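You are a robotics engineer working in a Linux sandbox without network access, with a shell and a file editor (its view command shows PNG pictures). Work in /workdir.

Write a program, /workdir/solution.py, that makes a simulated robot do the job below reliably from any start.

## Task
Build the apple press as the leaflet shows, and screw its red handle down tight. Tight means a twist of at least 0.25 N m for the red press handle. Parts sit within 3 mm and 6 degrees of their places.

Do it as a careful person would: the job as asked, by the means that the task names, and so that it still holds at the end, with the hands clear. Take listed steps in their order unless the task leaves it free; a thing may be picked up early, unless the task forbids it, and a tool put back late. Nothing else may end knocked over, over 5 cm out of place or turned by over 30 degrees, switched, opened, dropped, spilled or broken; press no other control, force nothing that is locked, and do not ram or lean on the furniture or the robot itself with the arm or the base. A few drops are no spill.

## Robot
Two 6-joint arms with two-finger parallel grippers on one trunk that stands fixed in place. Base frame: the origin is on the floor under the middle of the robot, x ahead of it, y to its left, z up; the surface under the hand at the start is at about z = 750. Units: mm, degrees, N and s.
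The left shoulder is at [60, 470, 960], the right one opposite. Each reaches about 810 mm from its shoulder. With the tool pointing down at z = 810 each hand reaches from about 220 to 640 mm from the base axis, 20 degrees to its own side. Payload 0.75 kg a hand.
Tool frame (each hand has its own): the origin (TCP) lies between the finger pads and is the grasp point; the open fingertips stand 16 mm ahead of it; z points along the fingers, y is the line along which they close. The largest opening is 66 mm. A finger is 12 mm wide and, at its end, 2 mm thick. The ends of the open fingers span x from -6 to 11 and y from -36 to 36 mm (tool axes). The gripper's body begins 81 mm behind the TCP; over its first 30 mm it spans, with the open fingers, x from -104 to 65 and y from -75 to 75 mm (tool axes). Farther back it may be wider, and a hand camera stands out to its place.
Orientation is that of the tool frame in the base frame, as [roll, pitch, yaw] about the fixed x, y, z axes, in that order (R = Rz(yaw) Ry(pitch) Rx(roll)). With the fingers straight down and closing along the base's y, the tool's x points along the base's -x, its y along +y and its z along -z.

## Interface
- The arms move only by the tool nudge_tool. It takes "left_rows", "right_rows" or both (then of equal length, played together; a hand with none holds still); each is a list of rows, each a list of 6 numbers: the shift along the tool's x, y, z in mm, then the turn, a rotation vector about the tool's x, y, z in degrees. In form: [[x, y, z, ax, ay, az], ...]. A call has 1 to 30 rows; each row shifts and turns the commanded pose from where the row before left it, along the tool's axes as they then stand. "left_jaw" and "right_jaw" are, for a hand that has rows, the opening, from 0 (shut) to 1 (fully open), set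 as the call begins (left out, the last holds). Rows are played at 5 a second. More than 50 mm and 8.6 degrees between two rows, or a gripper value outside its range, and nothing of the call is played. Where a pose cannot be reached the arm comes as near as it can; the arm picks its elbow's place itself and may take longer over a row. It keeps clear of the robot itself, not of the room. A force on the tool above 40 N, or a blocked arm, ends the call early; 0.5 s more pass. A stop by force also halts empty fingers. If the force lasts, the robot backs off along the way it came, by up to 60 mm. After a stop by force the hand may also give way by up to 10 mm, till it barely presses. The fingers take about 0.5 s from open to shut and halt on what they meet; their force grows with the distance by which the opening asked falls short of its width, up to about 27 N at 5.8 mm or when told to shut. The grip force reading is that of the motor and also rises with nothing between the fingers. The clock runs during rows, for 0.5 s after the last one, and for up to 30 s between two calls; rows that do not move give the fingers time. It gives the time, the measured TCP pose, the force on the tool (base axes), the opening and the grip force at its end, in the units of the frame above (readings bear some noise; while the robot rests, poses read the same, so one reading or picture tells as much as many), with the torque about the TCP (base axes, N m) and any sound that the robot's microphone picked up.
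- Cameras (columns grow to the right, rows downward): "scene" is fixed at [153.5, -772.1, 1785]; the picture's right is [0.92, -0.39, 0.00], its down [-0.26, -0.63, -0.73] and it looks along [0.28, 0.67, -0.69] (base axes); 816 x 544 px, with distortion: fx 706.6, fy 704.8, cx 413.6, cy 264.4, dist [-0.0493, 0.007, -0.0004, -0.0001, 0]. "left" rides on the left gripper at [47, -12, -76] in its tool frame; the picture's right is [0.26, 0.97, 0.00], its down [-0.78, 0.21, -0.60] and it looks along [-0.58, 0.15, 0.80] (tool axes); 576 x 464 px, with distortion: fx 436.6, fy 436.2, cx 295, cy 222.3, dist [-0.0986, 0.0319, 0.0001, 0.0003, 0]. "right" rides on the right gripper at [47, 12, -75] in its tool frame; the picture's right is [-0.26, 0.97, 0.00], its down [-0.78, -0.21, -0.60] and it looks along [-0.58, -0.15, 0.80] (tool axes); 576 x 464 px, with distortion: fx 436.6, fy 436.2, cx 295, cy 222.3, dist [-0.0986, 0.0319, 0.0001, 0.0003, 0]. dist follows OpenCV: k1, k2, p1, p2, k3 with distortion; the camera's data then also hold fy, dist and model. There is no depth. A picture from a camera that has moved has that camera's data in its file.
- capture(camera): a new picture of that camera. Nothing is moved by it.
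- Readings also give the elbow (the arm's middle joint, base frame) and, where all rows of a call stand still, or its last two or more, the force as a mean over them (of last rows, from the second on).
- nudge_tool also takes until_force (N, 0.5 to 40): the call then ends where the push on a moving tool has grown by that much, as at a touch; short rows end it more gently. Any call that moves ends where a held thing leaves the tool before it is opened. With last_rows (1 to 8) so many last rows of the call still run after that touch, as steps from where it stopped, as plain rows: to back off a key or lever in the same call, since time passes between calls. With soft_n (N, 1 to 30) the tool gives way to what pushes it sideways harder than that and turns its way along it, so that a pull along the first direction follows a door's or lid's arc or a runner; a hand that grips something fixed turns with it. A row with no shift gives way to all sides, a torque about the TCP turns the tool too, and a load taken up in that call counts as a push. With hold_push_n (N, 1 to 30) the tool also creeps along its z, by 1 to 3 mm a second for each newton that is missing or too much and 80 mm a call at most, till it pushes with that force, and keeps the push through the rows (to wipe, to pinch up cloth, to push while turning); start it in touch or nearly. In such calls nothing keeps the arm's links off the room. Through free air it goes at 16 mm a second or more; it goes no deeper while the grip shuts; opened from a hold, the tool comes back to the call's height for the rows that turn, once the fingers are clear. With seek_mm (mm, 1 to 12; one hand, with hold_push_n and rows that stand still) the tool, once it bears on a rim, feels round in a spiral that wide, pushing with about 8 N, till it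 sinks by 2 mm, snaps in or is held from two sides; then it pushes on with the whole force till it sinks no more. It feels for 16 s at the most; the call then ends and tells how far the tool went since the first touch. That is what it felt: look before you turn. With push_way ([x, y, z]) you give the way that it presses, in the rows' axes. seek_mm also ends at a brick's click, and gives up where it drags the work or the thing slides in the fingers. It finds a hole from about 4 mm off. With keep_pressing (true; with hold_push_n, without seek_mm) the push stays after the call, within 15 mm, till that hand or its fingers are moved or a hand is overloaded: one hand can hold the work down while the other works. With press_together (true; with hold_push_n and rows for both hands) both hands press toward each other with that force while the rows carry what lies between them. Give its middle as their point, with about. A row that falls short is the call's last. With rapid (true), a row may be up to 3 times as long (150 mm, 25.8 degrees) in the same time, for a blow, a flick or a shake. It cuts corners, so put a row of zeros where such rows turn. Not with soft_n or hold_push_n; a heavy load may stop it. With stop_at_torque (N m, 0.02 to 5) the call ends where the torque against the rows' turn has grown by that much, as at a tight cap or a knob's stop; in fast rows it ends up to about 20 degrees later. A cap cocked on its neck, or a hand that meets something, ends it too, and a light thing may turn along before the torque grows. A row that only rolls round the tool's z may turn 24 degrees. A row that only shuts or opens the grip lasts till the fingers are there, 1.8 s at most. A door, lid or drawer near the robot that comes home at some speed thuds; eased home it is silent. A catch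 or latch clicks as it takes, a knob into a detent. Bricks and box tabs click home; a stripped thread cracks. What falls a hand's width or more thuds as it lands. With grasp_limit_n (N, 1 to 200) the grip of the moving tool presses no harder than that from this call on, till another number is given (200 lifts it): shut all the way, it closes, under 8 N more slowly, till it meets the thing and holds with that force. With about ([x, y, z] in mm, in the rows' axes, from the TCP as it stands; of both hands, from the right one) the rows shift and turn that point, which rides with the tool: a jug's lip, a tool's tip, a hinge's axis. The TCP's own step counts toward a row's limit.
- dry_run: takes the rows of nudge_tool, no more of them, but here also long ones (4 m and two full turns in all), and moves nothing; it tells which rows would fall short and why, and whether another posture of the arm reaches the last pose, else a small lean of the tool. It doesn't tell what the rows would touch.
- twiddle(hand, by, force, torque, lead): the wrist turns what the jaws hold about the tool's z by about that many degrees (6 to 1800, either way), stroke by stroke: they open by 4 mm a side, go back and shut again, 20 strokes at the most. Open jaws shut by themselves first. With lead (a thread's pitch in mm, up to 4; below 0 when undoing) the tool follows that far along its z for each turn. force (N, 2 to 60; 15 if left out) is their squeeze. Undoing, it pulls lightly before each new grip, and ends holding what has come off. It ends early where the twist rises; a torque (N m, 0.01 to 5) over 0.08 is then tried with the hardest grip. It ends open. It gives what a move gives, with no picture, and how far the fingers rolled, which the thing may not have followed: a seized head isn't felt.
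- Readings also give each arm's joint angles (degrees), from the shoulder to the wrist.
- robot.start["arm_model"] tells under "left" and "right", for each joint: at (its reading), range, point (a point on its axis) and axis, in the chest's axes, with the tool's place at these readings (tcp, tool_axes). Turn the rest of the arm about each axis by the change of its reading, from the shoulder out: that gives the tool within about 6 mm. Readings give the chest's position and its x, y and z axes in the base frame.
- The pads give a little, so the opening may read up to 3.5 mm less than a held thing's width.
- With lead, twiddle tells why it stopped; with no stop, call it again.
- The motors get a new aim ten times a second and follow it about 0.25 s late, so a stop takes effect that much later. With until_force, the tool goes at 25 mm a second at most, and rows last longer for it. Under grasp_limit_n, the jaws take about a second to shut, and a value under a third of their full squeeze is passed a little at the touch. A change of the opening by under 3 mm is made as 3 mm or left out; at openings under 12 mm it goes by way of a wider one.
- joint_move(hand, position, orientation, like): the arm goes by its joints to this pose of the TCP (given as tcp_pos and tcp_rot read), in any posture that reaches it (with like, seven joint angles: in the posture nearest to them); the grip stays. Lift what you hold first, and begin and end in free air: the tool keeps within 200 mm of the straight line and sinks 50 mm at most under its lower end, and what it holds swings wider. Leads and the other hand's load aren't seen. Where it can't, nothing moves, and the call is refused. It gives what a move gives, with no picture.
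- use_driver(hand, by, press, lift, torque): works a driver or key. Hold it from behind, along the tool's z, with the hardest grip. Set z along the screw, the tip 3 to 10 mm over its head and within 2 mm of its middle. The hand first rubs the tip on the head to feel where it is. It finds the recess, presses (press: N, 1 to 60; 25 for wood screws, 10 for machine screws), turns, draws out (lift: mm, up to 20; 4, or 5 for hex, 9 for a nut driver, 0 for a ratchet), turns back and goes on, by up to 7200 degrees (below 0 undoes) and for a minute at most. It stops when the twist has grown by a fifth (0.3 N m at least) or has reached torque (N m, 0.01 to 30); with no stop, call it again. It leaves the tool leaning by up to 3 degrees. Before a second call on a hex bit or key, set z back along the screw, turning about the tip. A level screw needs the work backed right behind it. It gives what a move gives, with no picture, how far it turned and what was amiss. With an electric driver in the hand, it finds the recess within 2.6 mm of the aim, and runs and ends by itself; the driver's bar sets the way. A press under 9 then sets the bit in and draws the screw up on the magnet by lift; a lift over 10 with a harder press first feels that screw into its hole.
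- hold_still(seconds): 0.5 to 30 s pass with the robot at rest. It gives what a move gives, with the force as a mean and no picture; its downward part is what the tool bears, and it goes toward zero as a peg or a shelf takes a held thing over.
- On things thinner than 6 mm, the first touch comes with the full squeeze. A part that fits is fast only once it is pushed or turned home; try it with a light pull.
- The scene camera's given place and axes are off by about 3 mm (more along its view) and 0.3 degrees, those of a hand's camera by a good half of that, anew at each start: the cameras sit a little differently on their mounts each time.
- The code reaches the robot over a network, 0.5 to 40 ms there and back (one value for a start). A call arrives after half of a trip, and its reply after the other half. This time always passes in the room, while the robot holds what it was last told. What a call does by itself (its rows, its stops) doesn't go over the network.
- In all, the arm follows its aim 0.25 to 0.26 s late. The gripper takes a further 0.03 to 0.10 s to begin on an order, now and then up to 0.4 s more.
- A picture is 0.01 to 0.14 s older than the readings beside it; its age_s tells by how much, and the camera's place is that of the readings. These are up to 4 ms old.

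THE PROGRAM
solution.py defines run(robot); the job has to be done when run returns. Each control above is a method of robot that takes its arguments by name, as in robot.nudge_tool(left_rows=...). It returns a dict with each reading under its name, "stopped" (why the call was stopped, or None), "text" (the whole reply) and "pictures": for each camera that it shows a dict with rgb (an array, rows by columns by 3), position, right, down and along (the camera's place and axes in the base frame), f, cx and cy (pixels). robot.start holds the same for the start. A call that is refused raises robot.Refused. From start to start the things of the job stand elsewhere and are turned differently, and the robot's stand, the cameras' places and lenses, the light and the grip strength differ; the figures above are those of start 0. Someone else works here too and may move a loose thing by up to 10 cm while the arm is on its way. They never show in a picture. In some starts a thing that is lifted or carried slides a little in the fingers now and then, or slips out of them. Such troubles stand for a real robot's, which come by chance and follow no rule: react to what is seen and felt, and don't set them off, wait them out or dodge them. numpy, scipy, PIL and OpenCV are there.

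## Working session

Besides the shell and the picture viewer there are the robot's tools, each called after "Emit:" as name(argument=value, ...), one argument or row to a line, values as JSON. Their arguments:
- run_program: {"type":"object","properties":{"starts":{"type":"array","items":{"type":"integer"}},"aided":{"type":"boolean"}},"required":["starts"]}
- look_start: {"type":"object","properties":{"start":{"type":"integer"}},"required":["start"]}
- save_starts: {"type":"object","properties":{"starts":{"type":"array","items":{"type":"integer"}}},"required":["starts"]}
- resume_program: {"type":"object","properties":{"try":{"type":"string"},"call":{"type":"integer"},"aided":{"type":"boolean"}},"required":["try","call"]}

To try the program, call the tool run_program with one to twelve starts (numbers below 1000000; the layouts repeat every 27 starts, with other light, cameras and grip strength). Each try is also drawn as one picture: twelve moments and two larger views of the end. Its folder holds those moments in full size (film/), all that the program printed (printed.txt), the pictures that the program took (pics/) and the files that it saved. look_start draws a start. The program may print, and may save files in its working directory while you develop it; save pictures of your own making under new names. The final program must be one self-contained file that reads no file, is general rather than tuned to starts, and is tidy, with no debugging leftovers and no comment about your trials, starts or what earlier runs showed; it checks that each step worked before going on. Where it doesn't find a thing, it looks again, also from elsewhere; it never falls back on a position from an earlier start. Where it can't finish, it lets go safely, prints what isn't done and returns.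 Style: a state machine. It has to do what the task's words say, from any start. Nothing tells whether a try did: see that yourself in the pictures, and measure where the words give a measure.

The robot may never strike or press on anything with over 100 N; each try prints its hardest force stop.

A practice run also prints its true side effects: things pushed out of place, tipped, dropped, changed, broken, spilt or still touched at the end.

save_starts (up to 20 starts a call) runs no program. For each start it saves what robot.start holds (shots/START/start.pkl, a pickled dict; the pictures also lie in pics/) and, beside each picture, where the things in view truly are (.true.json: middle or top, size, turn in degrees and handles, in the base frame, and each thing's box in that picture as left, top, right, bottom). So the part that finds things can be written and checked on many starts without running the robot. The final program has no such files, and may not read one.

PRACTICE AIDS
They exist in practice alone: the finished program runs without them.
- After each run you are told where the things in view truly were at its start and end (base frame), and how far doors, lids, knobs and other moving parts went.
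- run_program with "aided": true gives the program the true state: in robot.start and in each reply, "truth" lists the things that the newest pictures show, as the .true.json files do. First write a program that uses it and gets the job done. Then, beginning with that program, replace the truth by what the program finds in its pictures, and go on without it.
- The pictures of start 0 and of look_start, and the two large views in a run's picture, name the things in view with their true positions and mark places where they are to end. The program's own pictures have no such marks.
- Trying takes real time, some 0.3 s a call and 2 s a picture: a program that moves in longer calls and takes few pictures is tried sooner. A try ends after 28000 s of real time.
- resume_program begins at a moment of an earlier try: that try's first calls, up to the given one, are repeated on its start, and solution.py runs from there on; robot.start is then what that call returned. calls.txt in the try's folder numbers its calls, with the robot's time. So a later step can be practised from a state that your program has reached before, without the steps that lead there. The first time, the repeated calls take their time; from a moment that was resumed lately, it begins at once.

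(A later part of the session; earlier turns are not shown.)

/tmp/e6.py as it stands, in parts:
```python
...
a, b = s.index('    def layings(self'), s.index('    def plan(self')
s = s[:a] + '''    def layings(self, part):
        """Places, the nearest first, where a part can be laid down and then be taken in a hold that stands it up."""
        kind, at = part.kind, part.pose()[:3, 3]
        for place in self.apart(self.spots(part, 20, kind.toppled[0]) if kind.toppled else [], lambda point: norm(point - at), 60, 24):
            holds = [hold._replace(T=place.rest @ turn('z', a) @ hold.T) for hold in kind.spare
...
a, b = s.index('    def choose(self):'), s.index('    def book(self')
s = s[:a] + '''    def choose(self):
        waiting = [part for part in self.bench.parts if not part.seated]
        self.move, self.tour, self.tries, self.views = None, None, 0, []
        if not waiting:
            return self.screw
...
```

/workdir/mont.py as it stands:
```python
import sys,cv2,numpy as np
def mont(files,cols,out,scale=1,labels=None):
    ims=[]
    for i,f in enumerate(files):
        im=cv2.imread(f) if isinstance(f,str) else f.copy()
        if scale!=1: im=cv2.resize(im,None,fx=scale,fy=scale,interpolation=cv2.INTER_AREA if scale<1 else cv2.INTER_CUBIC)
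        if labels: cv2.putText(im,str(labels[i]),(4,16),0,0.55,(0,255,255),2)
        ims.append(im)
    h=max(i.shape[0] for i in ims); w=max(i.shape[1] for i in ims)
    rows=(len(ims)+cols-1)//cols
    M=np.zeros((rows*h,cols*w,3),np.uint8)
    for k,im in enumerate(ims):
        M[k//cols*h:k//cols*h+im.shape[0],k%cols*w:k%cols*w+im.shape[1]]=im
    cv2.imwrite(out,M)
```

Emit:
run_program(
  starts=[115,116,117,118,119,120,121,122,123,124,125,126],
)

```text
start 115: the program ran to its end; ended at 1417 s after 879 calls; force stops 0; side effects: none; picture: runs/031_start115/film.png
truly, at the start (base frame, mm): steel juice pan middle [594.0, 430.0, 772.0], turned -90.0 degrees; black slotted floor middle [517.0, 644.0, 777.0], turned -48.0 degrees; beech stave middle [413.0, 77.0, 807.0], turned 0.0 degrees; beech stave middle [413.0, 32.0, 807.0], turned 0.0 degrees; beech stave middle [413.0, -13.0, 807.0], turned 0.0 degrees; beech stave middle [413.0, -58.0, 807.0], turned 0.0 degrees; beech stave middle [413.0, -103.0, 807.0], turned 0.0 degrees; beech stave middle [413.0, -148.0, 807.0], turned 0.0 degrees; beech stave middle [468.0, 77.0, 807.0], turned 0.0 degrees; beech stave middle [468.0, 32.0, 807.0], turned 0.0 degrees; beech stave middle [468.0, -13.0, 807.0], turned 0.0 degrees; beech stave middle [468.0, -58.0, 807.0], turned 0.0 degrees; beech stave middle [468.0, -103.0, 807.0], turned 0.0 degrees; beech stave middle [468.0, -148.0, 807.0], turned 0.0 degrees; steel hoop middle [618.0, 50.0, 771.0], turned -90.0 degrees; green press piston middle [546.0, -125.0, 803.0], turned 88.0 degrees
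truly, at the end (base frame, mm): steel juice pan middle [569.0, 230.0, 802.0], turned -92.0 degrees; black slotted floor middle [584.0, 230.0, 811.0], turned -91.0 degrees; beech stave middle [557.0, 185.0, 841.0], turned 59.0 degrees; beech stave middle [635.0, 230.0, 841.0], turned -1.0 degrees; beech stave middle [583.0, 178.0, 841.0], turned 89.0 degrees; beech stave middle [584.0, 282.0, 841.0], turned 89.0 degrees; beech stave middle [531.0, 231.0, 841.0], turned -1.0 degrees; beech stave middle [628.0, 204.0, 841.0], turned -30.0 degrees; beech stave middle [609.0, 185.0, 841.0], turned 120.0 degrees; beech stave middle [629.0, 256.0, 841.0], turned 29.0 degrees; beech stave middle [538.0, 205.0, 841.0], turned 29.0 degrees; beech stave middle [558.0, 275.0, 841.0], turned 119.0 degrees; steel hoop middle [583.0, 230.0, 879.0], turned -65.0 degrees; green press piston middle [584.0, 231.0, 867.0], turned 166.0 degrees; brass thrust washer middle [583.0, 231.0, 912.0], turned -111.0 degrees; red press handle middle [583.0, 230.0, 932.0], turned 119.0 degrees
The press is built and its handle is tight.

start 116: the program ran to its end; ended at 1473 s after 935 calls; force stops 0; side effects: none; picture: runs/031_start116/film.png
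truly, at the start (base frame, mm): steel juice pan middle [601.0, 418.0, 772.0], turned -158.0 degrees; black slotted floor middle [378.0, 489.0, 777.0], turned 160.0 degrees; beech stave middle [363.0, 28.0, 807.0], turned 0.0 degrees; beech stave middle [363.0, -17.0, 807.0], turned 0.0 degrees; beech stave middle [363.0, -62.0, 807.0], turned 0.0 degrees; beech stave middle [363.0, -107.0, 807.0], turned 0.0 degrees; beech stave middle [363.0, -152.0, 807.0], turned 0.0 degrees; beech stave middle [363.0, -197.0, 807.0], turned 0.0 degrees; beech stave middle [418.0, 28.0, 807.0], turned 0.0 degrees; beech stave middle [418.0, -17.0, 807.0], turned 0.0 degrees; beech stave middle [418.0, -62.0, 807.0], turned 0.0 degrees; beech stave middle [418.0, -107.0, 807.0], turned 0.0 degrees; beech stave middle [418.0, -152.0, 807.0], turned 0.0 degrees; beech stave middle [418.0, -197.0, 807.0], turned 0.0 degrees; steel hoop middle [568.0, 0.0, 771.0], turned -90.0 degrees; green press piston middle [560.0, -263.0, 799.0], turned 180.0 degrees
truly, at the end (base frame, mm): steel juice pan middle [519.0, 180.0, 802.0], turned -91.0 degrees; black slotted floor middle [533.0, 180.0, 811.0], turned 179.0 degrees; beech stave middle [532.0, 128.0, 841.0], turned 89.0 degrees; beech stave middle [585.0, 179.0, 841.0], turned -1.0 degrees; beech stave middle [578.0, 205.0, 841.0], turned 29.0 degrees; beech stave middle [534.0, 232.0, 841.0], turned 89.0 degrees; beech stave middle [507.0, 226.0, 841.0], turned 119.0 degrees; beech stave middle [578.0, 153.0, 841.0], turned -31.0 degrees; beech stave middle [558.0, 135.0, 841.0], turned 119.0 degrees; beech stave middle [506.0, 136.0, 841.0], turned 59.0 degrees; beech stave middle [487.0, 155.0, 841.0], turned 29.0 degrees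; beech stave middle [488.0, 207.0, 841.0], turned -31.0 degrees; beech stave middle [481.0, 181.0, 841.0], turned -1.0 degrees; steel hoop middle [533.0, 180.0, 879.0], turned -48.0 degrees; green press piston middle [534.0, 180.0, 867.0], turned -150.0 degrees; brass thrust washer middle [533.0, 180.0, 912.0], turned -72.0 degrees
The press is built and its handle is tight.

start 117: the program ran to its end; ended at 1573 s after 1009 calls; force stops 0; side effects: none; picture: runs/031_start117/film.png
truly, at the start (base frame, mm): steel juice pan middle [643.0, 398.0, 772.0], turned 105.0 degrees; black slotted floor middle [352.0, 544.0, 777.0], turned 98.0 degrees; beech stave middle [363.0, 27.0, 807.0], turned 0.0 degrees; beech stave middle [363.0, -18.0, 807.0], turned 0.0 degrees; beech stave middle [363.0, -63.0, 807.0], turned 0.0 degrees; beech stave middle [363.0, -108.0, 807.0], turned 0.0 degrees; beech stave middle [363.0, -153.0, 807.0], turned 0.0 degrees; beech stave middle [363.0, -198.0, 807.0], turned 0.0 degrees; beech stave middle [418.0, 27.0, 807.0], turned 0.0 degrees; beech stave middle [418.0, -18.0, 807.0], turned 0.0 degrees; beech stave middle [418.0, -63.0, 807.0], turned 0.0 degrees; beech stave middle [418.0, -108.0, 807.0], turned 0.0 degrees; beech stave middle [418.0, -153.0, 807.0], turned 0.0 degrees; beech stave middle [418.0, -198.0, 807.0], turned 0.0 degrees; steel hoop middle [568.0, 0.0, 771.0], turned -90.0 degrees; green press piston middle [504.0, -136.0, 803.0], turned -58.0 degrees
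truly, at the end (base frame, mm): steel juice pan middle [519.0, 180.0, 802.0], turned -90.0 degrees; black slotted floor middle [533.0, 180.0, 811.0], turned 89.0 degrees; beech stave middle [532.0, 128.0, 841.0], turned 89.0 degrees; beech stave middle [577.0, 153.0, 841.0], turned -31.0 degrees; beech stave middle [579.0, 206.0, 841.0], turned 29.0 degrees; beech stave middle [534.0, 232.0, 841.0], turned 89.0 degrees; beech stave middle [508.0, 226.0, 841.0], turned 119.0 degrees; beech stave middle [585.0, 179.0, 841.0], turned -1.0 degrees; beech stave middle [558.0, 135.0, 841.0], turned 119.0 degrees; beech stave middle [506.0, 136.0, 841.0], turned 59.0 degrees; beech stave middle [488.0, 155.0, 841.0], turned 29.0 degrees; beech stave middle [481.0, 181.0, 841.0], turned -1.0 degrees; steel hoop middle [534.0, 181.0, 879.0], turned -61.0 degrees; green press piston middle [533.0, 179.0, 867.0], turned -19.0 degrees; brass thrust washer middle [532.0, 180.0, 912.0], turned -109.0 degrees; red press handle middle [533.0, 180.0, 932.0], turned 117.0 degrees
lower: the stave is held up 20 mm over its place
lower: the stave is held up 11 mm over its place
lower: the stave is held up 15 mm over its place
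The press is built and its handle is tight.

start 118: the program ran to its end; ended at 1401 s after 888 calls; force stops 0; side effects: none; picture: runs/031_start118/film.png
truly, at the start (base frame, mm): steel juice pan middle [625.0, 400.0, 772.0], turned 70.0 degrees; black slotted floor middle [394.0, 570.0, 777.0], turned -15.0 degrees; beech stave middle [363.0, 27.0, 807.0], turned 0.0 degrees; beech stave middle [363.0, -18.0, 807.0], turned 0.0 degrees; beech stave middle [363.0, -63.0, 807.0], turned 0.0 degrees; beech stave middle [363.0, -108.0, 807.0], turned 0.0 degrees; beech stave middle [363.0, -153.0, 807.0], turned 0.0 degrees; beech stave middle [363.0, -198.0, 807.0], turned 0.0 degrees; beech stave middle [418.0, 27.0, 807.0], turned 0.0 degrees; beech stave middle [418.0, -18.0, 807.0], turned 0.0 degrees; beech stave middle [418.0, -63.0, 807.0], turned 0.0 degrees; beech stave middle [418.0, -108.0, 807.0], turned 0.0 degrees; beech stave middle [418.0, -153.0, 807.0], turned 0.0 degrees; beech stave middle [418.0, -198.0, 807.0], turned 0.0 degrees; steel hoop middle [554.0, -31.0, 771.0], turned -54.0 degrees; green press piston middle [605.0, -202.0, 803.0], turned -117.0 degrees
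truly, at the end (base frame, mm): steel juice pan middle [519.0, 180.0, 802.0], turned -91.0 degrees; black slotted floor middle [533.0, 180.0, 811.0], turned -90.0 degrees; beech stave middle [578.0, 154.0, 841.0], turned -30.0 degrees; beech stave middle [578.0, 206.0, 841.0], turned 30.0 degrees; beech stave middle [533.0, 128.0, 841.0], turned 89.0 degrees; beech stave middle [559.0, 225.0, 841.0], turned 60.0 degrees; beech stave middle [533.0, 232.0, 841.0], turned 90.0 degrees; beech stave middle [507.0, 225.0, 841.0], turned 120.0 degrees; beech stave middle [585.0, 180.0, 841.0], turned 0.0 degrees; beech stave middle [559.0, 135.0, 841.0], turned 120.0 degrees; beech stave middle [507.0, 135.0, 841.0], turned 60.0 degrees; beech stave middle [488.0, 154.0, 841.0], turned 30.0 degrees; beech stave middle [488.0, 206.0, 841.0], turned -30.0 degrees; beech stave middle [481.0, 180.0, 841.0], turned 0.0 degrees; steel hoop middle [532.0, 179.0, 879.0], turned -39.0 degrees; green press piston middle [533.0, 180.0, 867.0], turned -53.0 degrees
The press is built and its handle is tight.

start 119: the program ran to its end; ended at 1618 s after 1037 calls; force stops 0; side effects: none; picture: runs/031_start119/film.png
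truly, at the start (base frame, mm): steel juice pan middle [617.0, 315.0, 772.0], turned -166.0 degrees; black slotted floor middle [371.0, 439.0, 777.0], turned -7.0 degrees; beech stave middle [363.0, -73.0, 807.0], turned 0.0 degrees; beech stave middle [363.0, -118.0, 807.0], turned 0.0 degrees; beech stave middle [363.0, -163.0, 807.0], turned 0.0 degrees; beech stave middle [363.0, -208.0, 807.0], turned 0.0 degrees; beech stave middle [363.0, -253.0, 807.0], turned 0.0 degrees; beech stave middle [363.0, -298.0, 807.0], turned 0.0 degrees; beech stave middle [418.0, -73.0, 807.0], turned 0.0 degrees; beech stave middle [418.0, -118.0, 807.0], turned 0.0 degrees; beech stave middle [418.0, -163.0, 807.0], turned 0.0 degrees; beech stave middle [418.0, -208.0, 807.0], turned 0.0 degrees; beech stave middle [418.0, -253.0, 807.0], turned 0.0 degrees; beech stave middle [418.0, -298.0, 807.0], turned 0.0 degrees; steel hoop middle [519.0, -96.0, 771.0], turned -161.0 degrees; green press piston middle [531.0, -313.0, 803.0], turned -31.0 degrees
truly, at the end (base frame, mm): steel juice pan middle [519.0, 81.0, 802.0], turned -90.0 degrees; black slotted floor middle [533.0, 81.0, 811.0], turned 0.0 degrees; beech stave middle [578.0, 55.0, 841.0], turned -30.0 degrees; beech stave middle [533.0, 28.0, 841.0], turned 90.0 degrees; beech stave middle [585.0, 81.0, 841.0], turned 0.0 degrees; beech stave middle [507.0, 125.0, 841.0], turned 120.0 degrees; beech stave middle [533.0, 132.0, 841.0], turned 90.0 degrees; beech stave middle [559.0, 125.0, 841.0], turned 60.0 degrees; beech stave middle [559.0, 35.0, 841.0], turned -60.0 degrees; beech stave middle [578.0, 107.0, 841.0], turned 30.0 degrees; beech stave middle [489.0, 107.0, 841.0], turned -30.0 degrees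; beech stave middle [481.0, 81.0, 841.0], turned 0.0 degrees; beech stave middle [508.0, 35.0, 841.0], turned 60.0 degrees; steel hoop middle [534.0, 80.0, 879.0], turned -139.0 degrees; green press piston middle [533.0, 81.0, 867.0], turned 2.0 degrees; brass thrust washer middle [533.0, 80.0, 912.0], turned -88.0 degrees
approach: no free way for the left arm
grasp: the fingers missed the handle
The press is built and its handle is tight.

start 120: the program ran to its end; ended at 1367 s after 875 calls; force stops 0; side effects: none; picture: runs/031_start120/film.png
truly, at the start (base frame, mm): steel juice pan middle [494.0, 380.0, 772.0], turned -90.0 degrees; black slotted floor middle [451.0, 554.0, 777.0], turned 77.0 degrees; beech stave middle [313.0, 27.0, 807.0], turned 0.0 degrees; beech stave middle [313.0, -18.0, 807.0], turned 0.0 degrees; beech stave middle [313.0, -63.0, 807.0], turned 0.0 degrees; beech stave middle [313.0, -108.0, 807.0], turned 0.0 degrees; beech stave middle [313.0, -153.0, 807.0], turned 0.0 degrees; beech stave middle [313.0, -198.0, 807.0], turned 0.0 degrees; beech stave middle [368.0, 27.0, 807.0], turned 0.0 degrees; beech stave middle [368.0, -18.0, 807.0], turned 0.0 degrees; beech stave middle [368.0, -63.0, 807.0], turned 0.0 degrees; beech stave middle [368.0, -108.0, 807.0], turned 0.0 degrees; beech stave middle [368.0, -153.0, 807.0], turned 0.0 degrees; beech stave middle [368.0, -198.0, 807.0], turned 0.0 degrees; steel hoop middle [470.0, 4.0, 771.0], turned 175.0 degrees; green press piston middle [482.0, -185.0, 803.0], turned 162.0 degrees
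truly, at the end (base frame, mm): steel juice pan middle [469.0, 180.0, 802.0], turned -91.0 degrees; black slotted floor middle [483.0, 180.0, 811.0], turned 0.0 degrees; beech stave middle [509.0, 135.0, 841.0], turned -60.0 degrees; beech stave middle [483.0, 128.0, 841.0], turned 90.0 degrees; beech stave middle [528.0, 206.0, 841.0], turned 30.0 degrees; beech stave middle [457.0, 135.0, 841.0], turned 60.0 degrees; beech stave middle [483.0, 232.0, 841.0], turned 90.0 degrees; beech stave middle [438.0, 206.0, 841.0], turned -30.0 degrees; beech stave middle [528.0, 154.0, 841.0], turned -30.0 degrees; beech stave middle [535.0, 180.0, 841.0], turned 0.0 degrees; beech stave middle [509.0, 225.0, 841.0], turned 60.0 degrees; beech stave middle [438.0, 154.0, 841.0], turned 30.0 degrees; beech stave middle [431.0, 180.0, 841.0], turned 0.0 degrees; steel hoop middle [484.0, 179.0, 879.0], turned -172.0 degrees; green press piston middle [483.0, 180.0, 867.0], turned -168.0 degrees; brass thrust washer middle [482.0, 180.0, 912.0], turned -54.0 degrees
The press is built and its handle is tight.

start 121: the program ran to its end; ended at 1787 s after 1201 calls; force stops 0; side effects: none; picture: runs/031_start121/film.png
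truly, at the start (base frame, mm): steel juice pan middle [572.0, 349.0, 772.0], turned -94.0 degrees; black slotted floor middle [384.0, 536.0, 777.0], turned -164.0 degrees; beech stave middle [313.0, -22.0, 807.0], turned 0.0 degrees; beech stave middle [313.0, -67.0, 807.0], turned 0.0 degrees; beech stave middle [313.0, -112.0, 807.0], turned 0.0 degrees; beech stave middle [313.0, -157.0, 807.0], turned 0.0 degrees; beech stave middle [313.0, -202.0, 807.0], turned 0.0 degrees; beech stave middle [313.0, -247.0, 807.0], turned 0.0 degrees; beech stave middle [368.0, -22.0, 807.0], turned 0.0 degrees; beech stave middle [368.0, -67.0, 807.0], turned 0.0 degrees; beech stave middle [368.0, -112.0, 807.0], turned 0.0 degrees; beech stave middle [368.0, -157.0, 807.0], turned 0.0 degrees; beech stave middle [368.0, -202.0, 807.0], turned 0.0 degrees; beech stave middle [368.0, -247.0, 807.0], turned 0.0 degrees; steel hoop middle [551.0, -55.0, 771.0], turned -90.0 degrees; green press piston middle [503.0, -313.0, 799.0], turned 57.0 degrees
truly, at the end (base frame, mm): steel juice pan middle [469.0, 131.0, 802.0], turned -92.0 degrees; black slotted floor middle [483.0, 130.0, 811.0], turned -180.0 degrees; beech stave middle [529.0, 104.0, 841.0], turned -30.0 degrees; beech stave middle [528.0, 156.0, 841.0], turned 30.0 degrees; beech stave middle [484.0, 78.0, 841.0], turned 90.0 degrees; beech stave middle [509.0, 175.0, 841.0], turned 60.0 degrees; beech stave middle [483.0, 182.0, 841.0], turned 90.0 degrees; beech stave middle [535.0, 130.0, 841.0], turned 0.0 degrees; beech stave middle [510.0, 85.0, 841.0], turned 120.0 degrees; beech stave middle [458.0, 85.0, 841.0], turned 60.0 degrees; beech stave middle [432.0, 130.0, 841.0], turned 0.0 degrees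; beech stave middle [457.0, 175.0, 841.0], turned 120.0 degrees; beech stave middle [439.0, 104.0, 841.0], turned 30.0 degrees; steel hoop middle [484.0, 130.0, 879.0], turned 1.0 degrees; green press piston middle [484.0, 131.0, 867.0], turned 79.0 degrees; brass thrust washer middle [484.0, 131.0, 912.0], turned -161.0 degrees
approach: the piston is not where it was
lower: the piston is held up 7 mm over its place
lower: the piston is held up 8 mm over its place
lower: the piston is held up 8 mm over its place
lower: the piston is held up 8 mm over its place
lower: the piston is held up 8 mm over its place
lower: the piston is held up 8 mm over its place
lower: the piston is held up 8 mm over its place
lower: the piston is held up 8 mm over its place
lower: the piston is held up 7 mm over its place
lower: the piston is held up 7 mm over its place
lower: the piston is held up 7 mm over its place
lower: the piston has left the fingers
The press is built and its handle is tight.

start 122: the program ran to its end; ended at 1423 s after 903 calls; force stops 0; side effects: none; picture: runs/031_start122/film.png
truly, at the start (base frame, mm): steel juice pan middle [544.0, 380.0, 772.0], turned -90.0 degrees; black slotted floor middle [442.0, 570.0, 777.0], turned -77.0 degrees; beech stave middle [363.0, 27.0, 807.0], turned 0.0 degrees; beech stave middle [363.0, -18.0, 807.0], turned 0.0 degrees; beech stave middle [363.0, -63.0, 807.0], turned 0.0 degrees; beech stave middle [363.0, -108.0, 807.0], turned 0.0 degrees; beech stave middle [363.0, -153.0, 807.0], turned 0.0 degrees; beech stave middle [363.0, -198.0, 807.0], turned 0.0 degrees; beech stave middle [418.0, 27.0, 807.0], turned 0.0 degrees; beech stave middle [418.0, -18.0, 807.0], turned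 0.0 degrees; beech stave middle [418.0, -63.0, 807.0], turned 0.0 degrees; beech stave middle [418.0, -108.0, 807.0], turned 0.0 degrees; beech stave middle [418.0, -153.0, 807.0], turned 0.0 degrees; beech stave middle [418.0, -198.0, 807.0], turned 0.0 degrees; steel hoop middle [568.0, 0.0, 771.0], turned -90.0 degrees; green press piston middle [527.0, -157.0, 803.0], turned -76.0 degrees
truly, at the end (base frame, mm): steel juice pan middle [519.0, 180.0, 802.0], turned -91.0 degrees; black slotted floor middle [533.0, 180.0, 811.0], turned -90.0 degrees; beech stave middle [578.0, 206.0, 841.0], turned 30.0 degrees; beech stave middle [532.0, 128.0, 841.0], turned 90.0 degrees; beech stave middle [585.0, 180.0, 841.0], turned 0.0 degrees; beech stave middle [559.0, 225.0, 841.0], turned 60.0 degrees; beech stave middle [533.0, 232.0, 841.0], turned 89.0 degrees; beech stave middle [507.0, 225.0, 841.0], turned 120.0 degrees; beech stave middle [578.0, 154.0, 841.0], turned -31.0 degrees; beech stave middle [559.0, 135.0, 841.0], turned 120.0 degrees; beech stave middle [507.0, 135.0, 841.0], turned 60.0 degrees; beech stave middle [488.0, 154.0, 841.0], turned 30.0 degrees; beech stave middle [488.0, 207.0, 841.0], turned -30.0 degrees; beech stave middle [481.0, 181.0, 841.0], turned -1.0 degrees; steel hoop middle [533.0, 179.0, 879.0], turned -107.0 degrees; green press piston middle [533.0, 181.0, 867.0], turned -23.0 degrees
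The press is built and its handle is tight.

start 123: the program ran to its end; ended at 1746 s after 1125 calls; force stops 0; side effects: none; picture: runs/031_start123/film.png
truly, at the start (base frame, mm): steel juice pan middle [708.0, 339.0, 772.0], turned 85.0 degrees; black slotted floor middle [430.0, 561.0, 775.0], turned -107.0 degrees; beech stave middle [413.0, -23.0, 807.0], turned 0.0 degrees; beech stave middle [413.0, -68.0, 807.0], turned 0.0 degrees; beech stave middle [413.0, -113.0, 807.0], turned 0.0 degrees; beech stave middle [413.0, -158.0, 807.0], turned 0.0 degrees; beech stave middle [413.0, -203.0, 807.0], turned 0.0 degrees; beech stave middle [413.0, -248.0, 807.0], turned 0.0 degrees; beech stave middle [468.0, -23.0, 807.0], turned 0.0 degrees; beech stave middle [468.0, -68.0, 807.0], turned 0.0 degrees; beech stave middle [468.0, -113.0, 807.0], turned 0.0 degrees; beech stave middle [468.0, -158.0, 807.0], turned 0.0 degrees; beech stave middle [468.0, -203.0, 807.0], turned 0.0 degrees; beech stave middle [468.0, -248.0, 807.0], turned 0.0 degrees; steel hoop middle [630.0, -119.0, 771.0], turned -118.0 degrees; green press piston middle [587.0, -277.0, 803.0], turned -108.0 degrees
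truly, at the end (base frame, mm): steel juice pan middle [569.0, 131.0, 802.0], turned -91.0 degrees; black slotted floor middle [583.0, 130.0, 811.0], turned 180.0 degrees; beech stave middle [608.0, 85.0, 841.0], turned -60.0 degrees; beech stave middle [635.0, 130.0, 841.0], turned 0.0 degrees; beech stave middle [582.0, 78.0, 841.0], turned 89.0 degrees; beech stave middle [557.0, 175.0, 841.0], turned 120.0 degrees; beech stave middle [583.0, 182.0, 841.0], turned 90.0 degrees; beech stave middle [609.0, 175.0, 841.0], turned 60.0 degrees; beech stave middle [628.0, 104.0, 841.0], turned -30.0 degrees; beech stave middle [628.0, 156.0, 841.0], turned 30.0 degrees; beech stave middle [538.0, 157.0, 841.0], turned -30.0 degrees; beech stave middle [531.0, 131.0, 841.0], turned 0.0 degrees; beech stave middle [538.0, 105.0, 841.0], turned 30.0 degrees; beech stave middle [557.0, 86.0, 841.0], turned 59.0 degrees; steel hoop middle [584.0, 130.0, 879.0], turned -132.0 degrees; green press piston middle [582.0, 130.0, 867.0], turned -76.0 degrees
approach: no free way for the left arm
approach: no free way for the left arm
The press is built and its handle is tight.

start 124: the program ran to its end; ended at 1816 s after 1247 calls; force stops 0; side effects: none; picture: runs/031_start124/film.png
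truly, at the start (base frame, mm): steel juice pan middle [544.0, 280.0, 772.0], turned -90.0 degrees; black slotted floor middle [388.0, 492.0, 777.0], turned -126.0 degrees; beech stave middle [363.0, -72.0, 807.0], turned 0.0 degrees; beech stave middle [363.0, -117.0, 807.0], turned 0.0 degrees; beech stave middle [363.0, -162.0, 807.0], turned 0.0 degrees; beech stave middle [363.0, -207.0, 807.0], turned 0.0 degrees; beech stave middle [363.0, -252.0, 807.0], turned 0.0 degrees; beech stave middle [363.0, -297.0, 807.0], turned 0.0 degrees; beech stave middle [418.0, -72.0, 807.0], turned 0.0 degrees; beech stave middle [418.0, -117.0, 807.0], turned 0.0 degrees; beech stave middle [418.0, -162.0, 807.0], turned 0.0 degrees; beech stave middle [418.0, -207.0, 807.0], turned 0.0 degrees; beech stave middle [418.0, -252.0, 807.0], turned 0.0 degrees; beech stave middle [418.0, -297.0, 807.0], turned 0.0 degrees; steel hoop middle [515.0, -91.0, 771.0], turned -76.0 degrees; green press piston middle [566.0, -338.0, 803.0], turned -27.0 degrees
truly, at the end (base frame, mm): steel juice pan middle [519.0, 80.0, 802.0], turned -91.0 degrees; black slotted floor middle [533.0, 80.0, 811.0], turned -180.0 degrees; beech stave middle [580.0, 54.0, 841.0], turned -30.0 degrees; beech stave middle [580.0, 107.0, 841.0], turned 30.0 degrees; beech stave middle [507.0, 125.0, 841.0], turned 121.0 degrees; beech stave middle [533.0, 132.0, 841.0], turned 90.0 degrees; beech stave middle [560.0, 126.0, 841.0], turned 60.0 degrees; beech stave middle [561.0, 36.0, 841.0], turned -60.0 degrees; beech stave middle [533.0, 29.0, 841.0], turned 90.0 degrees; beech stave middle [490.0, 106.0, 841.0], turned -30.0 degrees; beech stave middle [483.0, 80.0, 841.0], turned 0.0 degrees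; beech stave middle [490.0, 55.0, 841.0], turned 30.0 degrees; beech stave middle [508.0, 37.0, 841.0], turned 60.0 degrees; steel hoop middle [538.0, 81.0, 880.0], turned -75.0 degrees; green press piston middle [532.0, 80.0, 867.0], turned 0.0 degrees; brass thrust washer middle [532.0, 80.0, 912.0], turned 90.0 degrees
check: the handle is not in its place
search: the handle is not found
search: the handle is not found
search: the handle is not found
search: the handle is not found
search: the handle is not found
search: too many tries at the handle
Not in place: handle.
The handle is not screwed tight.

start 125: the program ran to its end; ended at 1666 s after 1054 calls; force stops 0; side effects: none; picture: runs/031_start125/film.png
truly, at the start (base frame, mm): steel juice pan middle [650.0, 328.0, 772.0], turned 150.0 degrees; black slotted floor middle [419.0, 480.0, 777.0], turned 47.0 degrees; beech stave middle [363.0, -72.0, 807.0], turned 0.0 degrees; beech stave middle [363.0, -117.0, 807.0], turned 0.0 degrees; beech stave middle [363.0, -162.0, 807.0], turned 0.0 degrees; beech stave middle [363.0, -207.0, 807.0], turned 0.0 degrees; beech stave middle [363.0, -252.0, 807.0], turned 0.0 degrees; beech stave middle [363.0, -297.0, 807.0], turned 0.0 degrees; beech stave middle [418.0, -72.0, 807.0], turned 0.0 degrees; beech stave middle [418.0, -117.0, 807.0], turned 0.0 degrees; beech stave middle [418.0, -162.0, 807.0], turned 0.0 degrees; beech stave middle [418.0, -207.0, 807.0], turned 0.0 degrees; beech stave middle [418.0, -252.0, 807.0], turned 0.0 degrees; beech stave middle [418.0, -297.0, 807.0], turned 0.0 degrees; steel hoop middle [568.0, -100.0, 771.0], turned -90.0 degrees; green press piston middle [524.0, -296.0, 803.0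], turned 76.0 degrees
truly, at the end (base frame, mm): steel juice pan middle [519.0, 81.0, 802.0], turned -92.0 degrees; black slotted floor middle [533.0, 81.0, 811.0], turned 0.0 degrees; beech stave middle [578.0, 55.0, 841.0], turned -29.0 degrees; beech stave middle [585.0, 81.0, 841.0], turned 0.0 degrees; beech stave middle [578.0, 107.0, 841.0], turned 30.0 degrees; beech stave middle [507.0, 125.0, 841.0], turned 120.0 degrees; beech stave middle [533.0, 132.0, 841.0], turned 90.0 degrees; beech stave middle [559.0, 126.0, 841.0], turned 60.0 degrees; beech stave middle [559.0, 36.0, 841.0], turned -59.0 degrees; beech stave middle [533.0, 29.0, 841.0], turned 91.0 degrees; beech stave middle [488.0, 106.0, 841.0], turned -30.0 degrees; beech stave middle [481.0, 80.0, 841.0], turned 0.0 degrees; beech stave middle [488.0, 54.0, 841.0], turned 30.0 degrees; beech stave middle [507.0, 35.0, 841.0], turned 60.0 degrees; steel hoop middle [532.0, 80.0, 879.0], turned -152.0 degrees; green press piston middle [533.0, 81.0, 867.0], turned 95.0 degrees
The press is built and its handle is tight.

start 126: the program ran to its end; ended at 1474 s after 949 calls; force stops 0; side effects: none; picture: runs/031_start126/film.png
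truly, at the start (base frame, mm): steel juice pan middle [586.0, 351.0, 772.0], turned -77.0 degrees; black slotted floor middle [363.0, 475.0, 777.0], turned -90.0 degrees; beech stave middle [313.0, -22.0, 807.0], turned 0.0 degrees; beech stave middle [313.0, -67.0, 807.0], turned 0.0 degrees; beech stave middle [313.0, -112.0, 807.0], turned 0.0 degrees; beech stave middle [313.0, -157.0, 807.0], turned 0.0 degrees; beech stave middle [313.0, -202.0, 807.0], turned 0.0 degrees; beech stave middle [313.0, -247.0, 807.0], turned 0.0 degrees; beech stave middle [368.0, -22.0, 807.0], turned 0.0 degrees; beech stave middle [368.0, -67.0, 807.0], turned 0.0 degrees; beech stave middle [368.0, -112.0, 807.0], turned 0.0 degrees; beech stave middle [368.0, -157.0, 807.0], turned 0.0 degrees; beech stave middle [368.0, -202.0, 807.0], turned 0.0 degrees; beech stave middle [368.0, -247.0, 807.0], turned 0.0 degrees; steel hoop middle [484.0, -65.0, 771.0], turned -173.0 degrees; green press piston middle [544.0, -241.0, 803.0], turned 178.0 degrees
truly, at the end (base frame, mm): steel juice pan middle [469.0, 131.0, 802.0], turned -91.0 degrees; black slotted floor middle [483.0, 131.0, 811.0], turned -90.0 degrees; beech stave middle [528.0, 105.0, 841.0], turned -30.0 degrees; beech stave middle [509.0, 86.0, 841.0], turned 120.0 degrees; beech stave middle [483.0, 79.0, 841.0], turned 90.0 degrees; beech stave middle [509.0, 176.0, 841.0], turned 60.0 degrees; beech stave middle [483.0, 183.0, 841.0], turned 90.0 degrees; beech stave middle [535.0, 131.0, 841.0], turned 0.0 degrees; beech stave middle [528.0, 157.0, 841.0], turned 30.0 degrees; beech stave middle [457.0, 86.0, 841.0], turned 60.0 degrees; beech stave middle [431.0, 131.0, 841.0], turned 0.0 degrees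; beech stave middle [457.0, 176.0, 841.0], turned 120.0 degrees; beech stave middle [438.0, 105.0, 841.0], turned 30.0 degrees; steel hoop middle [484.0, 131.0, 879.0], turned 171.0 degrees; green press piston middle [483.0, 131.0, 867.0], turned -121.0 degrees; brass thrust washer middle [483.0, 131.0, 912.0], turned 6.0 degrees
The press is built and its handle is tight.
```

View /workdir/runs/031_start124/film.png

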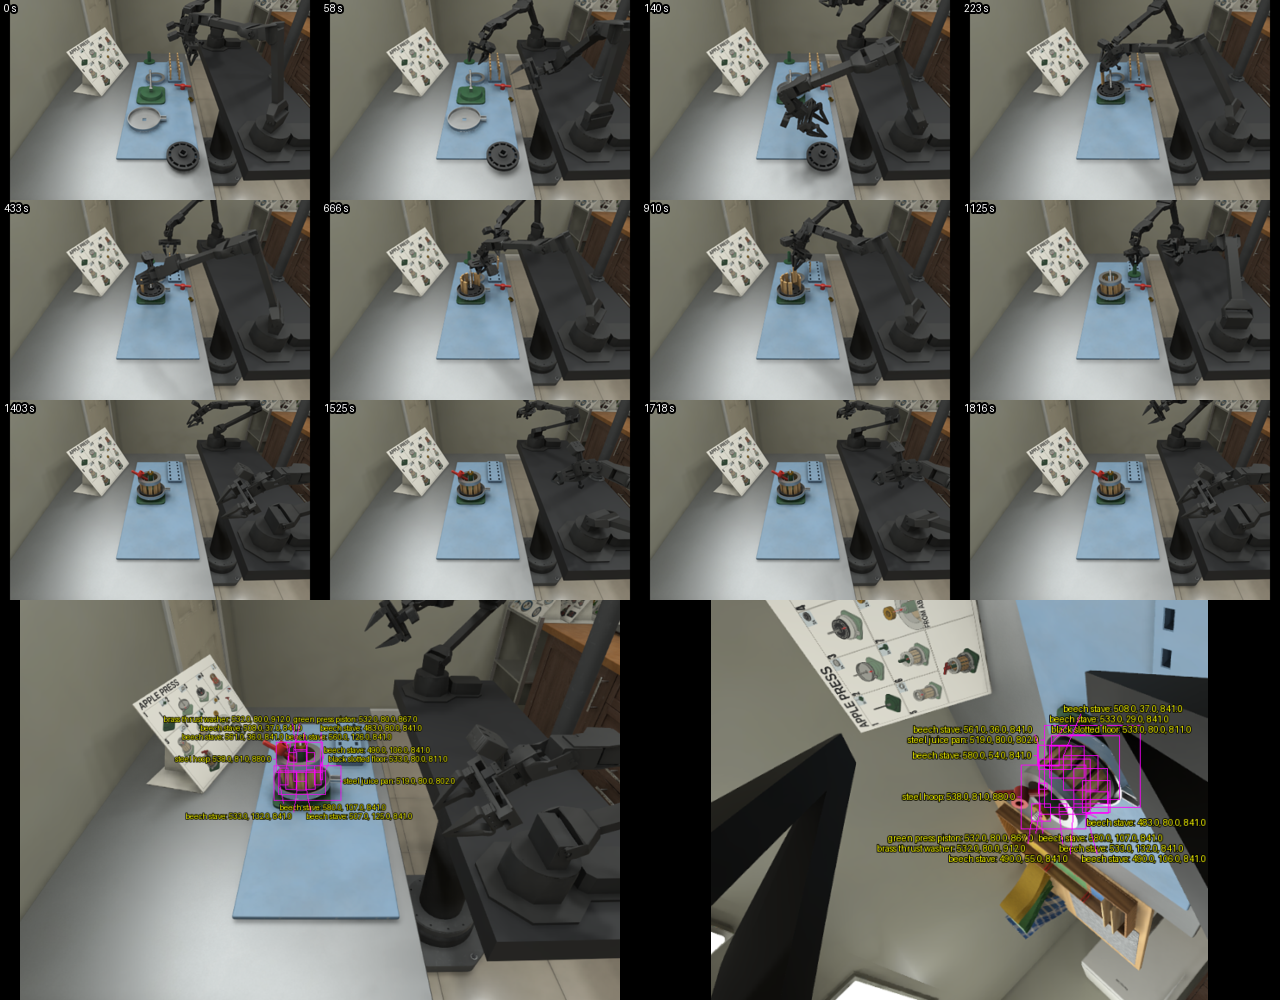

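```bash
cd /workdir; ls runs/031_start124/pics | grep png | tail -130 | tr '\n' ' '; echo; grep -n "" runs/031_start124/calls.txt | sed -n '770,850p' | cut -c1-200 | head -5; cat show.py | head -30
```

```text
1292_left.png 1295_left.png 1298_left.png 1301_right.png 1305_scene.png 1308_right.png 130_right.png 139_left.png 154_right.png 156_left.png 165_right.png 172_right.png 183_left.png 198_right.png 206_right.png 214_right.png 221_left.png 231_right.png 239_right.png 246_right.png 254_left.png 264_right.png 272_right.png 281_right.png 286_left.png 296_right.png 306_right.png 315_right.png 319_right.png 332_left.png 344_left.png 350_left.png 361_right.png 369_right.png 376_right.png 380_right.png 391_left.png 402_left.png 407_left.png 418_right.png 424_right.png 435_right.png 439_right.png 452_left.png 462_left.png 468_left.png 478_right.png 488_right.png 499_right.png 503_right.png 516_left.png 524_left.png 529_left.png 542_right.png 549_right.png 556_right.png 560_right.png 573_left.png 587_left.png 591_left.png 602_right.png 612_right.png 619_right.png 623_right.png 635_left.png 645_left.png 650_left.png 660_right.png 668_right.png 675_right.png 679_right.png 690_left.png 701_left.png 705_left.png 716_right.png 724_right.png 731_right.png 735_right.png 739_right.png 749_left.png 757_left.png 761_left.png 771_right.png 779_right.png 783_right.png 788_right.png 791_right.png 794_right.png 807_left.png 815_left.png 823_left.png 833_right.png 845_right.png 850_left.png 854_left.png 865_right.png 873_right.png 878_left.png 882_left.png 891_right.png 899_right.png 905_right.png 911_left.png 913_left.png 916_left.png 921_scene.png 924_right.png 928_scene.png 932_right.png 935_left.png 938_left.png 941_right.png 944_left.png 947_right.png 950_left.png 953_right.png 956_left.png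 959_left.png 962_right.png 965_left.png 968_right.png 971_right.png 974_left.png 977_left.png 981_right.png 984_left.png 987_right.png 990_right.png 993_right.png 997_scene.png 
770:770 1148.0 s nudge_tool
771:771 1150.0 s nudge_tool
772:772 1154.2 s nudge_tool
773:773 1157.6 s joint_move
774:774 1158.8 s nudge_tool
"""show.py RUN n1 n2 ... [cols=3 scale=1 gain=1 raw=1]: montage of the pictures of these calls (a:b = range) with overlays"""
import sys,glob,pickle,cv2,numpy as np,os
from mont import mont
run=sorted(glob.glob('/workdir/runs/'+sys.argv[1]+'*'),key=len)[0]; o=dict(a.split('=') for a in sys.argv[2:] if '=' in a); ims=[];labs=[]
fs=sorted(glob.glob(run+'/pics/*.png'),key=lambda f:int(os.path.basename(f).split('_')[0])); caps=[int(l.split()[0]) for l in open(run+'/calls.txt') if 'capture' in l]
ref=[int(l[1:l.index(']')]) for l in open(run+'/log.txt') if 'REFUSED' in l] if os.path.basename(run)[:3]=='015' else []
for r in ref: caps=[c+(c>=r) for c in caps]
pics=dict(zip(caps[::-1],fs[::-1]))
ns=[]
for a in sys.argv[2:]:
    if '=' in a: continue
    if ':' in a: ns+=[n for n in sorted(pics) if int(a.split(':')[0])<=n<=int(a.split(':')[1])]
    else: ns.append(int(a))
S=float(o.get('scale',1)); sh=int(o.get('shift',0))
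for n in ns:
    im=cv2.imread(pics[n]); im=np.clip(im*float(o.get('gain',1.3)),0,255).astype(np.uint8); im=cv2.resize(im,None,fx=S,fy=S,interpolation=cv2.INTER_CUBIC if S>1 else cv2.INTER_AREA)
    for f in glob.glob(f'{run}/ov_{n+sh:04d}_*.pkl') if 'raw' not in o else []:
        for c in pickle.load(open(f,'rb')):
            for u,v,w in c: cv2.circle(im,(int(((u+.5)*S-.5)*8),int(((v+.5)*S-.5)*8)),7,(0,255,255) if w>.4 else (255,0,255),-1,cv2.LINE_AA,3)
    if 'crop' in o:
        x0,y0,x1,y1=[int(int(v)*S) for v in o['crop'].split(',')]; im=im[y0:y1,x0:x1]
    ims.append(im); labs.append(n)
mont(ims,min(len(ims),int(o.get('cols',3))),'/workdir/v/a.png',1,labs)
```

```bash
cd /workdir; python3 - <<'EOF'
import cv2
from mont import mont
import glob
n=[873,878,882,891,899,905,911,913,916]
ims=[cv2.imread(glob.glob(f'runs/031_start124/pics/{k}_*.png')[0]) for k in n]
mont(ims,3,'/workdir/v/a.png',1,n)
EOF
ls runs/031_start124/pics | grep -v "png\|[0-9]_[a-z]*.json" | head -3; sed -n '800,880p' runs/031_start124/calls.txt | awk '{printf "%s:%s:%s ", $1,$2,substr($4,1,3)}'
```

```text
800:1192.6:nud 801:1193.6:nud 802:1194.7:nud 803:1196.6:nud 804:1201.5:nud 805:1203.5:joi 806:1204.5:hol 807:1204.5:cap 808:1206.0:nud 809:1207.0:nud 810:1208.7:nud 811:1209.7:nud 812:1210.6:nud 813:1213.0:nud 814:1214.0:hol 815:1214.0:cap 816:1216.2:joi 817:1219.2:joi 818:1220.4:nud 819:1221.4:hol 820:1221.4:cap 821:1226.0:joi 822:1228.5:joi 823:1229.6:hol 824:1229.6:cap 825:1231.0:nud 826:1232.5:nud 827:1233.9:nud 828:1235.0:nud 829:1237.0:nud 830:1240.7:nud 831:1244.2:joi 832:1245.2:hol 833:1245.2:cap 834:1246.9:nud 835:1248.4:nud 836:1249.3:nud 837:1250.7:nud 838:1253.1:nud 839:1254.1:hol 840:1254.1:cap 841:1258.3:joi 842:1259.5:joi 843:1262.5:joi 844:1263.7:joi 845:1264.7:hol 846:1264.7:cap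 847:1267.8:joi 848:1270.1:joi 849:1272.0:joi 850:1273.5:nud 851:1274.5:hol 852:1274.6:cap 853:1276.4:hol 854:1276.5:cap 855:1282.5:joi 856:1283.5:hol 857:1283.6:cap 858:1291.0:joi 859:1292.8:joi 860:1295.6:joi 861:1296.7:hol 862:1296.7:cap 863:1302.5:joi 864:1303.6:hol 865:1303.6:cap 866:1306.1:joi 867:1309.0:joi 868:1310.0:hol 869:1310.0:cap 870:1316.2:joi 871:1317.1:joi 872:1318.1:hol 873:1318.1:cap 874:1321.2:joi 875:1322.2:hol 876:1322.2:cap 877:1327.6:joi 878:1328.6:hol 879:1328.6:cap 880:1331.5:joi 
```

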